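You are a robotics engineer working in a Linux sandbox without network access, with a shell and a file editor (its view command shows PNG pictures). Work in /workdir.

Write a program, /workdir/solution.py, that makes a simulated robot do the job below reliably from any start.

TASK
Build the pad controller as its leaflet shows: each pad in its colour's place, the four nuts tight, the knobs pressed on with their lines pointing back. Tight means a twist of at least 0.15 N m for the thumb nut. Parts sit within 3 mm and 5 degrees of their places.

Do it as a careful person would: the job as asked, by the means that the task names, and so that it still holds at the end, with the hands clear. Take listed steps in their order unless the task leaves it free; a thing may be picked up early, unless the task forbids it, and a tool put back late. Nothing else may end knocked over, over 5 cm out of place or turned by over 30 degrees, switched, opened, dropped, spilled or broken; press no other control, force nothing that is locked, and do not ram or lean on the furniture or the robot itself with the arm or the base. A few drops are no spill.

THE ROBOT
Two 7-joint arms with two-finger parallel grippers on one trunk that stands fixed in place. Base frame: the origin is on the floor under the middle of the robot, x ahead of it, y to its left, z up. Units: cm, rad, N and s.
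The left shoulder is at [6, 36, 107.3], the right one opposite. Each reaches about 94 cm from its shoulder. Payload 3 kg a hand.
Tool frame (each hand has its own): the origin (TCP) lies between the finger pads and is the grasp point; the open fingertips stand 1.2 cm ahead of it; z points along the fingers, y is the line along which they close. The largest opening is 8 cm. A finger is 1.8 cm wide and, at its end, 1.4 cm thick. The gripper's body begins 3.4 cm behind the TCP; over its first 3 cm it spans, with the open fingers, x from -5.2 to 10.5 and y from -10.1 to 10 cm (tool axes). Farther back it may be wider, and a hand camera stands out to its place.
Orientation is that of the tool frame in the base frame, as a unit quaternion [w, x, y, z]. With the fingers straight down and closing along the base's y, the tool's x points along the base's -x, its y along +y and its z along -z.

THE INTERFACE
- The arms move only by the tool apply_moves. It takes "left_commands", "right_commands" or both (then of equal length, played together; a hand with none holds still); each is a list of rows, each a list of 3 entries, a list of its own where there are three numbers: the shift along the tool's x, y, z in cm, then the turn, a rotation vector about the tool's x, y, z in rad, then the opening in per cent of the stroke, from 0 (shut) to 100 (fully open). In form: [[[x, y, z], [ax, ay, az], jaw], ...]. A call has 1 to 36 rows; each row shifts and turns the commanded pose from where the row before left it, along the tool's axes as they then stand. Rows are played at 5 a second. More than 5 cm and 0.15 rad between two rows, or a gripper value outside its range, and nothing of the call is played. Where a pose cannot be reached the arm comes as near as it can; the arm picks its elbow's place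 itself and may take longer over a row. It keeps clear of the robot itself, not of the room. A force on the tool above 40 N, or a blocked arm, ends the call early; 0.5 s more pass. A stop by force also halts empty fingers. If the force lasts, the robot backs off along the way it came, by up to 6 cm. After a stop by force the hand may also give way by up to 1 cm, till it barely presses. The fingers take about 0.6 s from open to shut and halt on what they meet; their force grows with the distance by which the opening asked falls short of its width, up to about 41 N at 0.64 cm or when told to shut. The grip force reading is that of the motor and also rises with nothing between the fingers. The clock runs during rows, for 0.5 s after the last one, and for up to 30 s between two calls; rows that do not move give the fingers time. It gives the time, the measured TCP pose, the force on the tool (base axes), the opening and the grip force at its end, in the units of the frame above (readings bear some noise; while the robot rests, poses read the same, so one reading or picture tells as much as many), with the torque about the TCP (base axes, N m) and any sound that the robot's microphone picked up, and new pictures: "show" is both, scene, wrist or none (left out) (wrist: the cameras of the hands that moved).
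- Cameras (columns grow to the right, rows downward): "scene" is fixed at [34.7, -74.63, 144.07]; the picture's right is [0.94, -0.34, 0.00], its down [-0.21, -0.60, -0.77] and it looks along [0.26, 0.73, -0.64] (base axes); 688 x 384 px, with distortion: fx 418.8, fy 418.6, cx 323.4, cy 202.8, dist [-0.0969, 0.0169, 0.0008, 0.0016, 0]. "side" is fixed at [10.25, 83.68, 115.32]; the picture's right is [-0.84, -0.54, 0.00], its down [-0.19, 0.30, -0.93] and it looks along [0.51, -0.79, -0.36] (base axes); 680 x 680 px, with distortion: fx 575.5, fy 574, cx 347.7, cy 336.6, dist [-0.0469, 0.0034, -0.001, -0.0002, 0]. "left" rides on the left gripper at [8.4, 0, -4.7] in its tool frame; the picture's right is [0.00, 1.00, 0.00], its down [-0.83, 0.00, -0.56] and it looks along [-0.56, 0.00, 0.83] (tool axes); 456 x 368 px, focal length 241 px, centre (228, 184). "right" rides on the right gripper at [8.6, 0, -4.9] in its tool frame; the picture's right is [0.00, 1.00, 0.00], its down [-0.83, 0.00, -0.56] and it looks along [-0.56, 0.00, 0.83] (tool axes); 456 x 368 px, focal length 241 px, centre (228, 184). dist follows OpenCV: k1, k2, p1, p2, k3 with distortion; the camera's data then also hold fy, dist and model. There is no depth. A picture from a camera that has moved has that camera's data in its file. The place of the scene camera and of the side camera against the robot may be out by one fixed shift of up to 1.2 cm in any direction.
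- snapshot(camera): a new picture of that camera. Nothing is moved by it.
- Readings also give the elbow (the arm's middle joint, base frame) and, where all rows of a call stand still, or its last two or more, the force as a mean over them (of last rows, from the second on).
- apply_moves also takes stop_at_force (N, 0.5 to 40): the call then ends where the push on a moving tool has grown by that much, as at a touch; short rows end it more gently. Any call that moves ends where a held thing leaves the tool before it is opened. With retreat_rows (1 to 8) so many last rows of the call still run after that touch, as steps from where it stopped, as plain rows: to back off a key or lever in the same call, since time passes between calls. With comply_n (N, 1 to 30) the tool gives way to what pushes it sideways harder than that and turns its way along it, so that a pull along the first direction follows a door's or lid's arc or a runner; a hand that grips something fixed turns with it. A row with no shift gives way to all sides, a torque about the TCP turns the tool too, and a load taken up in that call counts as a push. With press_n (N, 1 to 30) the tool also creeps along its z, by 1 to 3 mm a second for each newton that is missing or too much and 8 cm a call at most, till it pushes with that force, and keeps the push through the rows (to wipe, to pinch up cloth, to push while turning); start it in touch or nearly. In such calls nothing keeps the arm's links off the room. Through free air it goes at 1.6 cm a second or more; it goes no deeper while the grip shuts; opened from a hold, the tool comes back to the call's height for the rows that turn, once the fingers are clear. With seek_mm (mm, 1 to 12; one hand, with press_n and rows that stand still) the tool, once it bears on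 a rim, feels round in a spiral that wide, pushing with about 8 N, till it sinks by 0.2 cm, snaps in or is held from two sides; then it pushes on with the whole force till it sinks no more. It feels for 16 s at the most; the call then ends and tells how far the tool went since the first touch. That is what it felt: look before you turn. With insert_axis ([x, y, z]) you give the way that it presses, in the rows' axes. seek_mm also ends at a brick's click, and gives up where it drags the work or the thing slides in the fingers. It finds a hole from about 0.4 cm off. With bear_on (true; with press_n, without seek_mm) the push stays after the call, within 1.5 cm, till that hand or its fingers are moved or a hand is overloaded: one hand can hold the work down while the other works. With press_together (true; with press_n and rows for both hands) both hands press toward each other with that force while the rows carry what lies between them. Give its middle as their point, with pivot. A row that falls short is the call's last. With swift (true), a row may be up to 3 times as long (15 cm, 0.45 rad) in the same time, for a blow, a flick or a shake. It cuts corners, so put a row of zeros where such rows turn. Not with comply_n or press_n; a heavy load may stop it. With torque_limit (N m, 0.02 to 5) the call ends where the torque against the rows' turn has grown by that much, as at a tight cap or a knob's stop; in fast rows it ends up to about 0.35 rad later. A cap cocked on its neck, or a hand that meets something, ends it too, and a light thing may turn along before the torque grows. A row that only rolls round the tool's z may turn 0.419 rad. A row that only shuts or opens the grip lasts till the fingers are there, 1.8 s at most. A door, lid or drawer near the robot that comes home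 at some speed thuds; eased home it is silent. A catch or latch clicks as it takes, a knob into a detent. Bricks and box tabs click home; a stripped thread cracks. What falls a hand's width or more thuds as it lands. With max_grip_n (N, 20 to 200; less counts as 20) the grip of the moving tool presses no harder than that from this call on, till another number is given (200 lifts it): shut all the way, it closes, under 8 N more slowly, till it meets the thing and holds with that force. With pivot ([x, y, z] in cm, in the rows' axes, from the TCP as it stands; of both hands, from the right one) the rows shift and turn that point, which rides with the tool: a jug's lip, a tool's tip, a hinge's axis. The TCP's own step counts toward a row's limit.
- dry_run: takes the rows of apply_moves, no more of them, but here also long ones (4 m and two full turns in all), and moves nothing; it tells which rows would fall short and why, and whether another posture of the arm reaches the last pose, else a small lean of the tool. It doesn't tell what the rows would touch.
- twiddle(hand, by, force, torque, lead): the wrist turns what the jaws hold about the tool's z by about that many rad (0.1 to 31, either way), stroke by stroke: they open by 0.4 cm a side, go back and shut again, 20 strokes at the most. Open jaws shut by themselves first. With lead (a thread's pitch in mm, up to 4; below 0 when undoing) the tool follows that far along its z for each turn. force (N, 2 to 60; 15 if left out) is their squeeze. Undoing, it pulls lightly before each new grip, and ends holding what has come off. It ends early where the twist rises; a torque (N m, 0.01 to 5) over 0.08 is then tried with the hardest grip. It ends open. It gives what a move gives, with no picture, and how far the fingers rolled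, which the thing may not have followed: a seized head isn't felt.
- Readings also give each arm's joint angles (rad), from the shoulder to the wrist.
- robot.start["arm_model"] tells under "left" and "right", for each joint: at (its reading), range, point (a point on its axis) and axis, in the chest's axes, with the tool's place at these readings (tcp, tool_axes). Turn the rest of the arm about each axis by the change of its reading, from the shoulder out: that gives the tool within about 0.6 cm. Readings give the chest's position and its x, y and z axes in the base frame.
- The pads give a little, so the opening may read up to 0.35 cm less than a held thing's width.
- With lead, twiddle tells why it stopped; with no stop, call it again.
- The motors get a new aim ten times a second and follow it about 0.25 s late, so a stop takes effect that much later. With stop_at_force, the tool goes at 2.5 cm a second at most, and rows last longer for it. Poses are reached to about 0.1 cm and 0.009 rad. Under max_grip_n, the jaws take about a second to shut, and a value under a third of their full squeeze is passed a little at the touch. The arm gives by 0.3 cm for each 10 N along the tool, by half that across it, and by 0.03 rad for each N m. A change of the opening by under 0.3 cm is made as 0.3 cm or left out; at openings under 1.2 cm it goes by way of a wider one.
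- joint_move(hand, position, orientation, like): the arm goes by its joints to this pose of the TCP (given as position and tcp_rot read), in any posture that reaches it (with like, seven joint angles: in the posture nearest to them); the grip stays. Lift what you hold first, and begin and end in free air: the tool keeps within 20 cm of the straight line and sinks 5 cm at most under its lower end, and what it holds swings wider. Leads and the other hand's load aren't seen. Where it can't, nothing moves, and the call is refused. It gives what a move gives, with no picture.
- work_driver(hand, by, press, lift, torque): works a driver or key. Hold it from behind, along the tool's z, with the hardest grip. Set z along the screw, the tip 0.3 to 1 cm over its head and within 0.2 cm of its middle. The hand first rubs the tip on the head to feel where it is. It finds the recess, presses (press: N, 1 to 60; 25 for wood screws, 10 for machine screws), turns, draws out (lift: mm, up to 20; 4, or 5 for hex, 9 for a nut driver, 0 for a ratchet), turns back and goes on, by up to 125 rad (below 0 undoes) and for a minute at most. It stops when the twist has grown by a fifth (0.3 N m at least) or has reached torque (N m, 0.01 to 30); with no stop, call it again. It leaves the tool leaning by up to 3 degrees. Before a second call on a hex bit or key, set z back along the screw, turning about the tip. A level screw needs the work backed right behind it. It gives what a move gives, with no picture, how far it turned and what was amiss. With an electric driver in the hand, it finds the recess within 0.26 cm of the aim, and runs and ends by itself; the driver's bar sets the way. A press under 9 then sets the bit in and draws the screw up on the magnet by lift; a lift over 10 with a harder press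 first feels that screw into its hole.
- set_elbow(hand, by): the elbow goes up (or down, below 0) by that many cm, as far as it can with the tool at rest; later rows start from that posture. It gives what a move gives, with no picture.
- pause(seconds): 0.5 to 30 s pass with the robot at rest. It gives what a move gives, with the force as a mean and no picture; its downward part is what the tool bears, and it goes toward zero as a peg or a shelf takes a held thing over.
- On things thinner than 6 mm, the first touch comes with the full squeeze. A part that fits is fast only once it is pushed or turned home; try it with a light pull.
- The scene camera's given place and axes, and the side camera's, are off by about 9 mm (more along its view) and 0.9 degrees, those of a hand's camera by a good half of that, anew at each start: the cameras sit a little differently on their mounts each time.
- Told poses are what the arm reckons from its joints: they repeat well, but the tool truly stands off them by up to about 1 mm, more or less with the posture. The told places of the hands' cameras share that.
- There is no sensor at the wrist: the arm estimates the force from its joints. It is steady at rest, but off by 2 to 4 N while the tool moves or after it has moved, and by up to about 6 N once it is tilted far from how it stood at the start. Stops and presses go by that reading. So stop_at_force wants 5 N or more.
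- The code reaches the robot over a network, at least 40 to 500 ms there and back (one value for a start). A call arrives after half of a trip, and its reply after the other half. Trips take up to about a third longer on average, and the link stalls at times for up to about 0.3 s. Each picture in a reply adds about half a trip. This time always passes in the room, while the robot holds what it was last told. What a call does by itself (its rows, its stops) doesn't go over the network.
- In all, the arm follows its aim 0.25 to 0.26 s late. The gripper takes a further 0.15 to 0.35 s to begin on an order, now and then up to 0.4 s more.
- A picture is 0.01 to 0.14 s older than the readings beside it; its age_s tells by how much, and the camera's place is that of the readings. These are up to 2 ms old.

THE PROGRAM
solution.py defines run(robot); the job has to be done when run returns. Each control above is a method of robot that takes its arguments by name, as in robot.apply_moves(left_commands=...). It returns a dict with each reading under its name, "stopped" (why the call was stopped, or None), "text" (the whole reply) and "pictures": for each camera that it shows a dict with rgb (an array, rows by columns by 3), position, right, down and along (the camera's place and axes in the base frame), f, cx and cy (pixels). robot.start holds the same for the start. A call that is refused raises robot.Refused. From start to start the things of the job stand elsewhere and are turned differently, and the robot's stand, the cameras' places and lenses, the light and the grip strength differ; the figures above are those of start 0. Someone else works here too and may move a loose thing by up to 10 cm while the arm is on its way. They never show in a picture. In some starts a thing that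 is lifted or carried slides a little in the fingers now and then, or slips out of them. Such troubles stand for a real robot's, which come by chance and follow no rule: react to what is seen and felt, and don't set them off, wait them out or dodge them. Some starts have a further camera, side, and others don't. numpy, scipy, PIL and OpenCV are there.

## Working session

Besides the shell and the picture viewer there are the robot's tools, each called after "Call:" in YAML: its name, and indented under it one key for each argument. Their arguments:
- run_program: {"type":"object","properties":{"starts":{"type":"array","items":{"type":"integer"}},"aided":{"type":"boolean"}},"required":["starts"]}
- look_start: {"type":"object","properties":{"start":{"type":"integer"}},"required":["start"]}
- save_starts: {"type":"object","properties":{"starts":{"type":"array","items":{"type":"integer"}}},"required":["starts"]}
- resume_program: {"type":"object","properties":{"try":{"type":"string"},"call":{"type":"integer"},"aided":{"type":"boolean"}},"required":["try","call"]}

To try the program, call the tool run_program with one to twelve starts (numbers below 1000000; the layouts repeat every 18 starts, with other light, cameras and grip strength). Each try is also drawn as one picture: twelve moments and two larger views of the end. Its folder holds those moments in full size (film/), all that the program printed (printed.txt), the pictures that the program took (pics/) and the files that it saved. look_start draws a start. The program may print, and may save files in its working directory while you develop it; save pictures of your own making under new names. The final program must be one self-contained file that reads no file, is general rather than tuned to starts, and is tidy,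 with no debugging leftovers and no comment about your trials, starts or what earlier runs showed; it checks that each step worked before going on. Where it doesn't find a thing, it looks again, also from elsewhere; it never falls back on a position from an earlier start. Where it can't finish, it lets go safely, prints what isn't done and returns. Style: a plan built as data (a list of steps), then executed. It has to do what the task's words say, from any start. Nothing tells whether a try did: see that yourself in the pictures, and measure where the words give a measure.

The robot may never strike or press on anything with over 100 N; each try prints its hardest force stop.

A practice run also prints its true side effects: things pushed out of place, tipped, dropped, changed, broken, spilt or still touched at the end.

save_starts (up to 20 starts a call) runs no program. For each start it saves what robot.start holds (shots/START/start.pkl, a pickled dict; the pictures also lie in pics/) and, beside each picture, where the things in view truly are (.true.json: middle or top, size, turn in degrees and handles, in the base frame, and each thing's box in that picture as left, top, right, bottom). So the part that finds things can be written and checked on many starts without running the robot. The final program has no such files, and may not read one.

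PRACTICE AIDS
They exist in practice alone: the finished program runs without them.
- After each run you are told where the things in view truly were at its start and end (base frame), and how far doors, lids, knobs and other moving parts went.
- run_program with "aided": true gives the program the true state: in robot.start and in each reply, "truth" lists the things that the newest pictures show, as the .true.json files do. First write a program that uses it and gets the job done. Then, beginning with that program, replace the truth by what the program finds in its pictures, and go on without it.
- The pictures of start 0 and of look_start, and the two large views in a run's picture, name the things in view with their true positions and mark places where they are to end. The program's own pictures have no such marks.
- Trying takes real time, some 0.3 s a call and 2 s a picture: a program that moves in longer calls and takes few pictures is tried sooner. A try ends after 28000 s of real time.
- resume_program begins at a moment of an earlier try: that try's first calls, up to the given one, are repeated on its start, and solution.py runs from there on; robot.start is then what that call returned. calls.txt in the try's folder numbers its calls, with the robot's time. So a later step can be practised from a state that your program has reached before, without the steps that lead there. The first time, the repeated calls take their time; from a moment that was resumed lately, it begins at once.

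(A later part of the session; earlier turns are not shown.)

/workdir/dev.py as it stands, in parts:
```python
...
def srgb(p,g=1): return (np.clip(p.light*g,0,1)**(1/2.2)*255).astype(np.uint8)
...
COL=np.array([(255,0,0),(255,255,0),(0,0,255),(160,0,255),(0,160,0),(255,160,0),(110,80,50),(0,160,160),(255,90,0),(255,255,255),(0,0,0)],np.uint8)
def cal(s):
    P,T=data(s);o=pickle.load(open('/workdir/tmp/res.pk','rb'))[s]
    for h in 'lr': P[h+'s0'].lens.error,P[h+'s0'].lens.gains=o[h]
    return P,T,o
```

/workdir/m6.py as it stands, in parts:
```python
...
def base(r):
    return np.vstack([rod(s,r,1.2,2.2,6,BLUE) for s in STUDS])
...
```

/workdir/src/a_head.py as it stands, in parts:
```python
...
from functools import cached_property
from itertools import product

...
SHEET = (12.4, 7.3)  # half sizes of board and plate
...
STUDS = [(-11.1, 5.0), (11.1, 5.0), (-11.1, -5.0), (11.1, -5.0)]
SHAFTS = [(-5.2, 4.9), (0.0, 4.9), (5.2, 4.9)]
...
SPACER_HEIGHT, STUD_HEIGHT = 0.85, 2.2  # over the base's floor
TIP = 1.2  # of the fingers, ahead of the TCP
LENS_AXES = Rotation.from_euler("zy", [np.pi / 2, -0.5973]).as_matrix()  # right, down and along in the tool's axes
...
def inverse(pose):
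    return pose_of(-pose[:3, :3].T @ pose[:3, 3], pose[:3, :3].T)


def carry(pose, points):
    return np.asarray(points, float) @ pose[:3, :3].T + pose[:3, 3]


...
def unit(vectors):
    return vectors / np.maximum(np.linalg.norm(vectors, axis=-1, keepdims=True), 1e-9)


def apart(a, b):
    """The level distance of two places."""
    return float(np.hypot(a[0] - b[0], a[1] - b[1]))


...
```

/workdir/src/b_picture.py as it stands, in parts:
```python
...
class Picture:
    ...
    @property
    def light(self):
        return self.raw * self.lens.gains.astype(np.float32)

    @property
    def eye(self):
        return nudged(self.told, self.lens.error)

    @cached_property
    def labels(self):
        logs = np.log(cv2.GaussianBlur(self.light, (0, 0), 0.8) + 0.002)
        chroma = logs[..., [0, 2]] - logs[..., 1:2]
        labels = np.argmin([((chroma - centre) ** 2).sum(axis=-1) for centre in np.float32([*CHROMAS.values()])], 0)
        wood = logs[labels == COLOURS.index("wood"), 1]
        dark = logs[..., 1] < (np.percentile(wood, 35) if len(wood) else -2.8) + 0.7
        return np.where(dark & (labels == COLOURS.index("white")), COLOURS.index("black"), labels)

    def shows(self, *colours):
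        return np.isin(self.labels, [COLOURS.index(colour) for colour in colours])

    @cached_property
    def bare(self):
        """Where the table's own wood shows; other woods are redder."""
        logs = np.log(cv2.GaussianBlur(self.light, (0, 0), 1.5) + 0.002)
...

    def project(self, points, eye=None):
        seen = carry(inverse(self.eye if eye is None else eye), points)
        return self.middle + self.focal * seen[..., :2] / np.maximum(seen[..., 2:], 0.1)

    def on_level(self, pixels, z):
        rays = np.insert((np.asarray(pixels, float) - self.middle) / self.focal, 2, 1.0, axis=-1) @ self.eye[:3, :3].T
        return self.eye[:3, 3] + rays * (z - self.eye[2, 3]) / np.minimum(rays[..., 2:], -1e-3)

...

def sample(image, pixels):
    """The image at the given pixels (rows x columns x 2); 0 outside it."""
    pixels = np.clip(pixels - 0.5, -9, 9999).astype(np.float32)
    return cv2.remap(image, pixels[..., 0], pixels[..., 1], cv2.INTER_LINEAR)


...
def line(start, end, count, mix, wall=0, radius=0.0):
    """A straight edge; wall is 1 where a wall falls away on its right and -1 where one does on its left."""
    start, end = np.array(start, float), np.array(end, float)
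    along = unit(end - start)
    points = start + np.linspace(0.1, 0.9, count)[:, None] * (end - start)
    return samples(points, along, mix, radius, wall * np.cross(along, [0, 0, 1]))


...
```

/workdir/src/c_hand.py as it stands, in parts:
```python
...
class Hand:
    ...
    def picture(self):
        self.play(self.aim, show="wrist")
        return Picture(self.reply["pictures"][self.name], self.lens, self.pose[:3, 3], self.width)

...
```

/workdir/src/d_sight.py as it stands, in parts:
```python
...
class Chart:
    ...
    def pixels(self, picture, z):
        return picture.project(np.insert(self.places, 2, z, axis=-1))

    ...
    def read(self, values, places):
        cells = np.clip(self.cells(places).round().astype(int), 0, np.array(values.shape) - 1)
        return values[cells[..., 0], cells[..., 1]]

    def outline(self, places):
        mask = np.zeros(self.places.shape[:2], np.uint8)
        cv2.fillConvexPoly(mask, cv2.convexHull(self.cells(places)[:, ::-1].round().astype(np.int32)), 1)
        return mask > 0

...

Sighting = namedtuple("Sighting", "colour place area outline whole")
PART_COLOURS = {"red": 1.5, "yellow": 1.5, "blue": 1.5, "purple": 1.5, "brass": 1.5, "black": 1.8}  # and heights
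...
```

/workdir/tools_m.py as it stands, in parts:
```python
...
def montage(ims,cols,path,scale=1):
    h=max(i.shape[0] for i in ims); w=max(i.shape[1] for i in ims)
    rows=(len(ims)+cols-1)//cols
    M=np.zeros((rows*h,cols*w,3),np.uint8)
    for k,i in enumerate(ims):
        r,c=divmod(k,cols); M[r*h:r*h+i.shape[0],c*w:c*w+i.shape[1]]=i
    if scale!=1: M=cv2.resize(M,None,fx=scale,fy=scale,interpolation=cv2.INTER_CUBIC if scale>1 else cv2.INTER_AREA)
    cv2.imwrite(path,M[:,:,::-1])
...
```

View /workdir/tmp/m1.png

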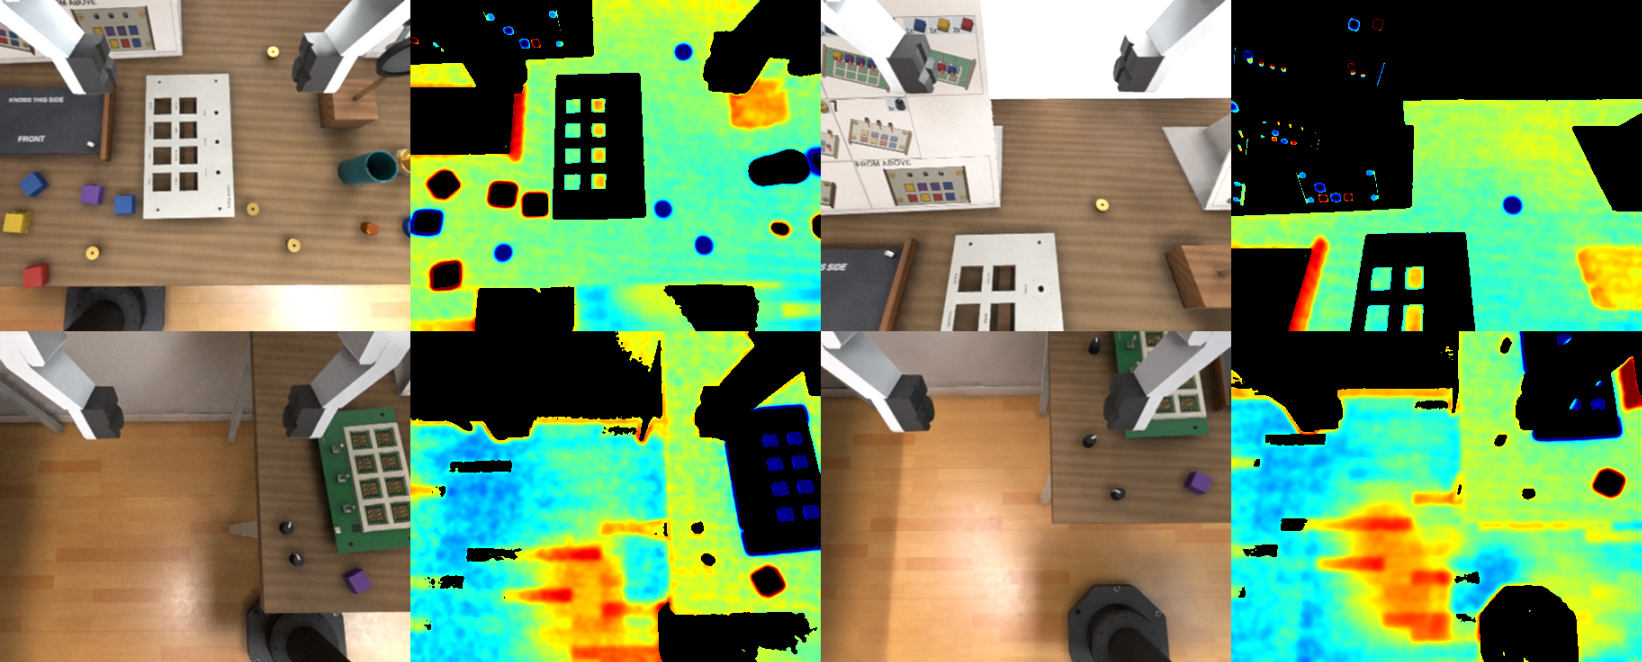

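```bash
cd /workdir; python - <<'E'
s=open('/workdir/src/b_picture.py').read()
a=s.index('    @cached_property\n    def bare');b=s.index('    def project(')
s=s[:a]+'''    @cached_property
    def woodwork(self):
        """Where wooden things show; they are redder than the table."""
        hue = np.log(cv2.GaussianBlur(self.light, (0, 0), 2.5) + 0.002) @ np.float32([1, -1.7, 0.7])
        wood = self.shows("wood") & (self.raw[..., 0] < 0.65)
        return opened(wood & (hue > (np.median(hue[wood]) if wood.any() else 0) + 0.075), 7)

'''+s[b:]
s=s.replace('''def sample(image, pixels):''','''def opened(mask, size):
    """The mask without what is thinner than size."""
    return cv2.morphologyEx(np.uint8(mask), cv2.MORPH_OPEN, np.ones((size, size), np.uint8)) > 0


def grown(mask, size):
    return cv2.dilate(np.uint8(mask), np.ones((size, size), np.uint8)) > 0


def sample(image, pixels):''')
open('/workdir/src/b_picture.py','w').write(s)
s=open('/workdir/src/d_sight.py').read()
a=s.index('Sighting =')
s=s[:a]+'''Patch = namedtuple("Patch", "colour pixels whole on_wood")


def patches(picture, colours):
    """The picture's patches of these colours: their outlines, whether they are all in view, and how much wood
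    lies round them."""
    free, wood = picture.free() > 0, picture.shows("wood", "brass", "orange")
    for colour in colours:
        mask = opened(picture.shows(colour) & free, 3)
        if colour in ("black", "brass"):  # across a knob's line and a nut's glints
            mask = ~opened(~mask, 7)
        for contour in cv2.findContours(np.uint8(mask), cv2.RETR_EXTERNAL, cv2.CHAIN_APPROX_NONE)[0]:
            if len(contour) >= 12:
                inside = cv2.fillPoly(np.zeros(mask.shape, np.uint8), [contour], 1)
                around = grown(inside, 13) & ~grown(inside, 7)
                yield Patch(colour, contour[:, 0] + 0.5, free[grown(inside, 3)].all(), wood[around].mean())


def middle_and_area(outline):
    moments = cv2.moments(np.float32(outline[:, :2]))
    return np.array([moments["m10"], moments["m01"]]) / max(moments["m00"], 1e-6), moments["m00"]


def leaflet_orders(picture, base):
    """The colour orders, back row first, of the drawings of eight pads that the picture shows."""
    found = [patch for patch in patches(picture, PAD_MIXES) if patch.whole and patch.on_wood < 0.5]
    places = np.array([picture.on_level(patch.pixels.mean(axis=0), base[2, 3] + 4) for patch in found]).reshape(-1, 3)
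    places = carry(inverse(base), places)[:, :2]
    for first, second, below in permutations(range(len(found)), 3):
        across, down = places[second] - places[first], places[below] - places[first]
        pitch = np.linalg.norm(across)
        if not (pitch < 4 and across[0] > 0.9 * pitch and -down[1] > abs(down[0]) and np.hypot(*down) < 2.5 * pitch):
            continue
        chosen = [first, second]
        for guess in range(2, 8):
            aim = places[chosen[-1]] + across if guess != 4 else places[below]
            chosen.append(np.linalg.norm(places - aim, axis=1).argmin())
            if np.linalg.norm(places[chosen[-1]] - aim) > 0.3 * pitch:
                break
        else:
            yield tuple(found[index].colour for index in chosen)


'''
open('/workdir/src/d_sight.py','w').write(s)
s=open('/workdir/src/a_head.py').read()
s=s.replace("import product","import permutations, product").replace('''TIP = 1.2''','''PAD_MIXES = {"red": (1, -1.75, 0), "yellow": (0, 1, -2.3), "blue": (-0.25, 0, 1), "purple": (0, -0.44, 1)}
TIP = 1.2''')
open('/workdir/src/a_head.py','w').write(s)
E
cat > t3.py <<'E'
from dev import *
from collections import Counter,defaultdict
st=defaultdict(list)
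for s in range(18,36):
    P,T,o=cal(s);C=Counter();false=[];seen=Counter()
    for tag,p in P.items():
        if tag[1]!='s': continue
        for od in leaflet_orders(p,o['base']): C[''.join(c[0] for c in od)]+=1
        for q in patches(p,[*PAD_MIXES,'brass','black']):
            if not q.whole or q.on_wood<.45: continue
            out=p.on_level(q.pixels,74.9);m,a=middle_and_area(out)
            if not 1.5<a<30 or m[0]>105 or abs(m[1])>75: continue
            if any((abs(carry(inverse(o[n]),[*m,76])[:2])<(13.5,7.5)).all() for n in ('board','plate','base')): continue
            sol=a/cv2.contourArea(cv2.convexHull(np.float32(out[:,:2])))
            ray=unit(np.r_[m,74.9]-p.eye[:3,3]);tn=np.hypot(*ray[:2])/-ray[2]
            nm={'brass':'nut','black':'knob'}.get(q.colour,q.colour)
            near=[(apart(t['centre'],m),i) for i,t in enumerate(T) if nm in t['name']]
            d,i=min(near,default=(99,0))
            if d<1.5: st[q.colour if q.colour not in PAD_MIXES else 'pad'].append((d,a,sol,q.on_wood,tn,*sorted(cv2.minAreaRect(np.float32(out[:,:2]))[1])));seen[i]+=1
            elif sol>.85: false.append(f'{q.colour[:3]}({m[0]:.0f},{m[1]:.0f}){a:.0f}')
    print(s%18,dict(C),'missed',[(t['name'],t['centre']) for i,t in enumerate(T) if not seen[i] and 'size' in t and t['size'][0]<9],' '.join(false))
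for k,v in st.items(): print(k,len(v));print(np.percentile(v,[0,3,50,97,100],axis=0).round(2))
E
python t3.py
```

```text
0 {} missed [] bla(92,36)3 bla(92,36)3 blu(55,-57)12 bra(66,-57)15 bla(64,-48)24
1 {'yppbryrb': 1} missed [] bla(60,32)3 bla(60,31)3 bla(60,31)4 blu(50,-72)13
2 {} missed [] bla(75,15)3 bla(78,4)2 bla(75,14)3 bla(75,15)4 bla(75,14)4
3 {'yppbryrb': 2} missed [] bla(68,33)3 bla(68,33)4 bla(68,33)3 yel(57,-73)4 blu(44,-67)12 bra(56,-72)2
4 {} missed [] bla(76,49)2 bla(93,33)3 bla(93,33)3 blu(59,-62)11
5 {} missed [('thumb nut', [86.7, -31.0, 74.7])] bla(90,35)4 bla(90,35)3 blu(60,-57)11 bra(39,-15)2 yel(73,-61)4 bra(71,-57)17 bla(105,-39)2
6 {} missed [('thumb nut', [82.7, -34.6, 74.7])] bla(72,41)3 bla(72,40)4 bla(72,40)3 blu(59,-62)11 bra(72,-66)2
7 {} missed [] bla(77,39)3 bla(77,39)4 bla(77,39)2 blu(59,-62)12 yel(73,-68)5 yel(71,-63)9
8 {} missed [] bla(69,33)3 bla(69,33)3 bla(69,33)3 blu(55,-72)13
9 {} missed [] bla(81,31)4 bla(81,31)3 bla(81,31)3 blu(55,-72)12
10 {'yppbryrb': 1} missed [] bla(80,41)3 bla(73,52)4 bla(80,41)4 bla(80,40)3 yel(63,-67)3 blu(49,-62)12 bra(63,-65)2 bra(39,-15)17 bra(101,-72)4
11 {} missed [('yellow drum pad', [53.2, -46.6, 74.7]), ('thumb nut', [87.9, -37.3, 74.7])] bla(75,31)3 bla(75,30)3 bla(80,70)4 bla(74,31)3 blu(55,-72)12 bra(53,-47)11
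12 {} missed [] bla(78,44)3 bla(77,44)5 bla(77,44)3 blu(54,-62)12 yel(67,-67)5
13 {'yppbryrb': 2} missed [] bla(73,33)3 bla(72,33)4 bla(73,33)3 yel(58,-73)4 blu(45,-67)12 bra(56,-71)2
14 {} missed [] bra(40,36)11 bla(89,32)3 bla(90,33)3 blu(49,-67)12 bra(39,-36)23 bra(39,-15)11
15 {} missed [] bla(89,20)3 bla(89,21)4 bla(82,-27)2 bla(89,21)5
16 {} missed [] bra(39,36)30 bla(86,31)4 bla(86,31)3 bla(86,31)3 yel(63,-67)5 yel(61,-62)5 blu(49,-62)12
17 {} missed [] bla(84,29)4 bla(84,29)3 bla(84,28)3 bla(84,29)3 blu(59,-72)12
pad 379
[[ 0.01  6.1   0.78  0.76  0.01  2.72  2.91]
 [ 0.03  8.16  0.94  1.    0.09  2.95  3.06]
 [ 0.13  9.9   0.96  1.    0.45  3.2   3.44]
 [ 0.28 12.3   0.99  1.    0.86  3.63  4.05]
 [ 0.52 12.99  1.    1.    1.05  3.89  4.35]]
black 90
[[0.01 1.7  0.86 0.95 0.04 1.32 1.57]
 [0.03 1.96 0.88 0.98 0.07 1.45 1.71]
 [0.13 2.91 0.92 1.   0.45 1.72 2.19]
 [0.36 4.07 0.99 1.   0.98 1.98 3.05]
 [0.44 4.66 0.99 1.   1.14 2.17 3.19]]
brass 152
[[0.01 2.47 0.82 0.98 0.04 1.36 1.9 ]
 [0.02 2.91 0.88 1.   0.09 1.68 2.07]
 [0.18 3.6  0.96 1.   0.51 2.03 2.26]
 [0.5  4.59 0.99 1.   1.09 2.28 2.74]
 [0.58 5.13 0.99 1.   1.36 2.43 3.18]]
```

```bash
cd /workdir; cat > t4.py <<'E'
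from dev import *
ims=[]
def cr(p,W,r,k):
    u=p.project(np.array(W)).astype(int).clip(0,p.size);o=[]
    for I in (srgb(p),COL[p.labels]):
        I=cv2.copyMakeBorder(I,r,r,r,r,0)[u[1]:u[1]+2*r,u[0]:u[0]+2*r];o.append(cv2.resize(I,None,fx=k,fy=k,interpolation=cv2.INTER_NEAREST)[::-1,::-1])
    return o
for s,t,W in ((23,'rs2',(86.7,-31,75)),(23,'rs3',(86.7,-31,75)),(24,'rs2',(82.7,-34.6,75)),(24,'rs3',(82.7,-34.6,75)),(29,'rs2',(87.9,-37.3,75)),(29,'rs3',(87.9,-37.3,75)),(29,'rs0',(53.2,-46.6,75))):
    P,T,o=cal(s);ims+=cr(P[t],W,25,4)
for s in (20,22,23,33,35):
    P,T,o=cal(s);ims+=cr(P['rs2'],carry(o['base'],[6,16,2]),50,2)
montage(ims,8,'tmp/m1.png',1)
E
python t4.py
```

```text
(no output)
```

View /workdir/tmp/m1.png

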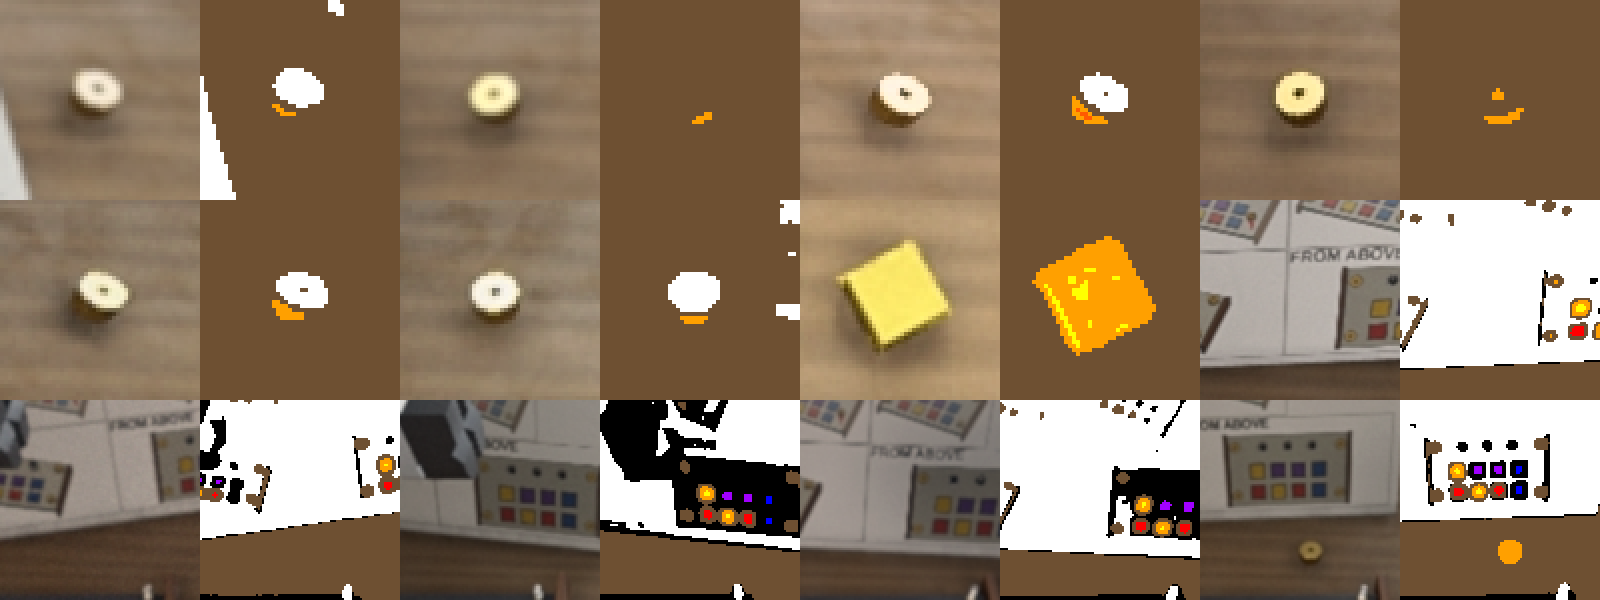

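```bash
cd /workdir; cat ex7.py ex9.py; grep -h -i -m3 -A3 "twiddle\|rolled" runs/014_start0/printed.txt | cut -c1-400 | head -20; cat > t4.py <<'E'
from dev import *
for s in range(18,36):
    P,T,o=cal(s);B=o['base']
    def ring(T,a,b): return carry(T,np.vstack([line(*e,60,0)[:,:3]*[1,1,1] for e in (((-a*1.25,-b,0),(a*1.25,-b,0)),((-a*1.25,b,0),(a*1.25,b,0)),((-a,-b*1.25,0),(-a,b*1.25,0)),((a,-b*1.25,0),(a,b*1.25,0)))]))
    out=[]
    for n in ('board','plate'):
        q=carry(inverse(B),ring(o[n],*SHEET));g=[]
        for pull in (0,5,10,15):
            d=abs(q[:,:2]+[0,pull])-(13.45,7.3);g.append(np.min(np.linalg.norm(np.maximum(d,0),axis=1)+np.minimum(d.max(1),0)))
        out.append(np.round(g,1))
    ok=lambda x,pts,hs:all(min(np.hypot(x+b-6,B[1,3]-a-36*h) for h in hs)<76.5 for a,b in pts)
    pull=next(p for p in np.arange(0,30,.5) if ok(B[0,3]-p,[(0,0)],[1]) and ok(B[0,3]-p,[(0,0)],[-1]) and ok(B[0,3]-p,STUDS+SHAFTS,[1,-1]))
    inside=[t['name'][:3] for t in T if t['size'][0]<9 and abs(t['centre'][1]-B[1,3])<17.4 and B[0,3]>t['centre'][0]>B[0,3]-pull-11.3] if pull else []
    print(s%18,B[:2,3].round(0),'pull',pull,*out,inside)
E
python t4.py
```

```text
def run(robot):
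    L=Hand(robot,'left');R=Hand(robot,'right')
    R.lens.error=np.array([0.008,0.07,-0.519,0.004,0.006,0.002])
    B=level_pose(62,8.1,75.8,-1.57);P=level_pose(66.984,-17.608,76.268,3.0742)
    pics=[]
    for i,(h,y) in enumerate([(13,0),(7,0),(7,.8)]):
        R.go(tool_pose(B[:3,3]+[0,0,h],y),rest=2);pics.append(snap(R,f'r{i}'))
    f=fit(board_shape(),B,pics,UPRIGHT,(8,5,3,2));print(ps(f.pose),f[1:])
    f=fit(stud_shape(1.1,2.1),f.pose,pics,LEVEL,(3,2,1.5),tone=.2);print(ps(f.pose),f[1:]);C=f.pose
    grip=tool_pose([0,0,.7],np.pi/2)
    R.jaw=2.3
    R.go(moved(R.aim,[0,0,4]),moved(P@grip,[0,0,10]),moved(P@grip,[0,0,4]),rest=2);p=snap(R,'g0')
    f=fit(plate_shape(),P,[p],LEVEL);print(ps(f.pose),f[1:]);P=f.pose
    R.go(P@grip,step=1);st(R)
    R.set_jaw(0);st(R,'shut');held=inverse(grip)
    R.go(moved(R.aim,[0,0,1]),moved(R.aim,[0,0,6]),step=1.5,rest=2);st(R,'lift')
    def at(h): return C@level_pose(0,0,h+.2)@inverse(held)
    R.go(at(6),step=2.5,rest=2);st(R,'over')
    R.go(at(2.9),step=1,rest=2);p=snap(R,'g3')
    f=fit(plate_shape(),p.tool@held,[p],ANY);print(ps(f.pose),f[1:], ps(inverse(p.tool)@f.pose))
    held=inverse(p.tool)@f.pose;R.go(at(2.55));R.settle(at(2.55),near=.02);st(R,'near');print(ps(inverse(C)@R.pose@held))
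    for h in np.r_[2.3,2.1,1.9,1.7,1.5,1.3,1.1]:
        R.play(moved(R.aim,[0,0,at(h)[2,3]-R.aim[2,3]]),step=.3,rest=1);st(R,f'h {h:.1f}');print(ps(inverse(C)@R.pose@held))
        if R.pose[2,3]-R.aim[2,3]>.15: break
    p=snap(R,'g4')
    f=fit(plate_shape(),p.tool@held,[p],ANY);print(ps(f.pose),f[1:], ps(inverse(p.tool)@f.pose))
    R.set_jaw(R.width+.5);st(R,'open');R.go(moved(R.aim,[0,0,8]),rest=2);p=snap(R,'g5')
    f=fit(plate_shape(),C@level_pose(0,0,1),[p,view(R,C[:3,3],22,.6,-.1,'g6')],ANY,(12,8,5,3,2));print(ps(f.pose),f[1:]);P=f.pose
    R.go(moved(R.aim,[0,0,2]))
    if tilt_of(P)>.015: return
    N=level_pose(59.3,-33.3,74.05);grip=tool_pose([0,0,.5+1.2],0)
    R.jaw=3.6
    R.go(moved(N@grip,[0,0,12]),moved(N@grip,[0,0,3.5]),rest=2);p=snap(R,'n0')
    f=fit(nut_shape(),N,[p],(0,1),(8,5,3,2));print(ps(f.pose),f[1:]);N=f.pose
    R.go(N@grip,step=1.5);st(R);R.set_jaw(0);st(R,'shut');held=inverse(R.pose)@N
    S=P@level_pose(11.1,-5,0,np.pi/2)
    at=lambda h: moved(S@inverse(held),[0,0,h])
    R.go(moved(R.aim,[0,0,7]),at(5),at(2.2),rest=2);p=snap(R,'n1')
    f=fit(nut_shape(),p.tool@held,[p],(0,1,2),(5,3,2));print(ps(held),ps(inverse(p.tool)@f.pose),f[1:])
    f=fit(plate_shape(),P,[p],LEVEL,(5,3,2));print(ps(f.pose),f[1:]);S=f.pose@level_pose(11.1,-5,0,np.pi/2)
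    held[:2,3]=0
    R.go(at(1.5));R.settle(at(1.5),near=.02);st(R,'near')
    for h in np.r_[1.3,1.1,.9,.7,.5,.3,.1,-.1]:
        R.play(moved(R.aim,[0,0,at(h)[2,3]-R.aim[2,3]]),step=.3,rest=1);st(R,f'h {h:.1f}')
        if R.pose[2,3]-R.aim[2,3]>.15: break
    snap(R,'n2')
    for k in range(4):
        r=robot.twiddle(hand='right',by=20,lead=.8,torque=.2);R.read(r);print(r['text']);R.aim=R.pose;R.jaw=R.width;snap(R,f'n{3+k}');tr(R,'nut');tr(R,'plate')
        if r['stopped']: break
def kshape(r1=.93,r0=1.0,h=1.8,w=.1,a=.2,b=.9): return np.vstack([circle((0, 0), r1, h, 24, -BRIGHT, 1), circle((0, 0), r0, 0, 24, -BRIGHT, -1), rod((0, 0), (r0+r1)/2, 0, h, 4, -BRIGHT), line((w,a,h+.02),(w,b,h+.02),6,BRIGHT), line((-w,b,h+.02),(-w,a,h+.02),6,BRIGHT)])
def run(robot):
    L=Hand(robot,'left')
    L.lens.error=np.array([-0.069,0.076,-1.221,-0.004,0.007,0.004])
    B=level_pose(62.05,8.0,75.75,-1.555)
    L.jaw=3.6
    for j,(x,y,a,err) in enumerate([(55.3,44.5,-83,0),(68.8,46,-67,.1)]):
        K=level_pose(x,y,74,np.radians(a));grip=tool_pose([0,0,.5+1.2],np.pi/2)
        L.go(moved(L.aim,[0,0,6]),moved(K@grip,[0,0,12]),moved(K@grip,[0,0,3.5]),rest=2);p=snap(L,f'n{j}')
        f=fit(kshape(),K,[p],LEVEL,(8,5,3,2),tone=.45);print(ps(f.pose),f[1:]);K=f.pose
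        L.go(K@grip,step=1.5);st(L);L.set_jaw(0,max_grip_n=200);st(L,'shut');held=inverse(L.pose)@K;print(ps(held));held[1,3]=0
        S=B@level_pose(*SHAFTS[j],0)
        at=lambda h: moved(S@inverse(held),[0,0,h])
        L.go(moved(L.aim,[0,0,7]),at(6),at(3.2),rest=2);p=snap(L,f'm{j}')
        f=fit(board_shape(),B,[p],LEVEL,(5,3,2));print(ps(f.pose),f[1:]);B=f.pose;S=f.pose@level_pose(*SHAFTS[j],0,err)
        L.go(at(2.7));L.settle(at(2.7),near=.02);st(L,'near')
        for h in np.arange(2.5,-.5,-.2):
            L.play(moved(L.aim,[0,0,at(h)[2,3]-L.aim[2,3]]),step=.3,rest=1);st(L,f'h {h:.1f} {L.pose[2,3]-at(0)[2,3]:.2f}');tr(L,'knob')
            if L.pose[2,3]-L.aim[2,3]>1.1: break
        print(L.reply['text'])
        snap(L,f'o{j}');tr(L,'knob')
        L.play(moved(L.aim,[0,0,L.pose[2,3]-L.aim[2,3]]));L.set_jaw(3.6);L.go(moved(L.aim,[0,0,4]),rest=2);snap(L,f'q{j}');tr(L,'knob')
fingers rolled: 17.453
strokes: 7
   truth thumb nut [57.1, -3.1, 77.7] -54.0 0 [77.0, 78.5]
   truth thumb nut [65.3, -38.4, 74.7] 54.0 0 [74.0, 75.5]
--
fingers rolled: 15.708
strokes: 6
   truth thumb nut [57.0, -3.1, 77.5] 133.0 0 [76.8, 78.3]
   truth thumb nut [65.3, -38.4, 74.7] 54.0 0 [74.0, 75.5]
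--
fingers rolled: 8.255
strokes: 7
stopped: the twist at the wrist rose to the torque asked for
   truth thumb nut [57.0, -3.1, 77.5] -141.0 0 [76.7, 78.2]
0 [73.  8.] pull 5.5 [3.5 2.8 2.4 2.4] [4.9 4.5 4.2 4.1] ['yel', 'pur', 'red', 'blu']
1 [68. -7.] pull 0.0 [4.2 3.8 3.8 3.8] [2.1 2.2 2.3 2.3] []
2 [ 64. -12.] pull 0.0 [4.6 4.1 3.7 3.7] [6.3 6.3 6.4 6.5] []
3 [64. -2.] pull 0.0 [1.9 2.1 2.3 2.5] [3.8 3.8 3.8 3.8] []
4 [78.  3.] pull 9.0 [4.1 4.1 4.1 4.1] [8.7 9.1 9.4 9.7] ['yel', 'red', 'blu', 'thu']
5 [78.  8.] pull 10.0 [2.7 3.2 3.6 4. ] [5.9 6.1 6.3 6.5] ['yel', 'pur', 'blu', 'red']
6 [78.  3.] pull 9.0 [1.8 2.  2.2 2.3] [2.5 2.8 3.2 3.5] ['yel', 'blu', 'blu']
7 [78.  3.] pull 9.0 [3.6 3.7 3.8 3.9] [5.8 5.6 5.5 5.5] ['pur', 'blu', 'red', 'blu']
8 [73. -7.] pull 4.5 [3.1 3.2 3.3 3.3] [1.8 1.7 1.7 1.7] ['yel', 'blu', 'red']
9 [73. -7.] pull 4.5 [3.7 2.9 2.3 2.3] [7.9 8.  8.1 8.2] ['pur', 'pur', 'thu']
10 [68.  3.] pull 0.0 [2.8 3.  3.3 3.5] [5.7 5.1 5.  5. ] []
11 [73. -7.] pull 4.5 [3.4 3.1 2.9 2.9] [4.6 4.7 4.8 4.9] ['blu', 'red', 'thu']
12 [73.  3.] pull 4.0 [5.5 5.6 5.7 5.8] [4.2 4.2 4.2 4.2] ['blu', 'red', 'blu']
13 [63. -2.] pull 0.0 [2.7 2.9 3.2 3.4] [5.  5.1 5.2 5.3] []
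14 [68. -2.] pull 0.0 [4.1 4.1 4.1 4. ] [4.3 3.9 3.6 3.5] []
15 [ 78. -12.] pull 13.0 [3.5 3.6 3.7 3.9] [1.9 2.1 2.3 2.6] ['pur', 'blu', 'red', 'red', 'blu']
16 [68.  3.] pull 0.0 [4.1 4.1 4.  4. ] [6.8 7.  7.2 7.4] []
17 [78. -7.] pull 9.0 [3.3 3.1 3.1 3.1] [7.8 7.5 7.5 7.5] ['yel', 'pur', 'blu', 'thu']
```

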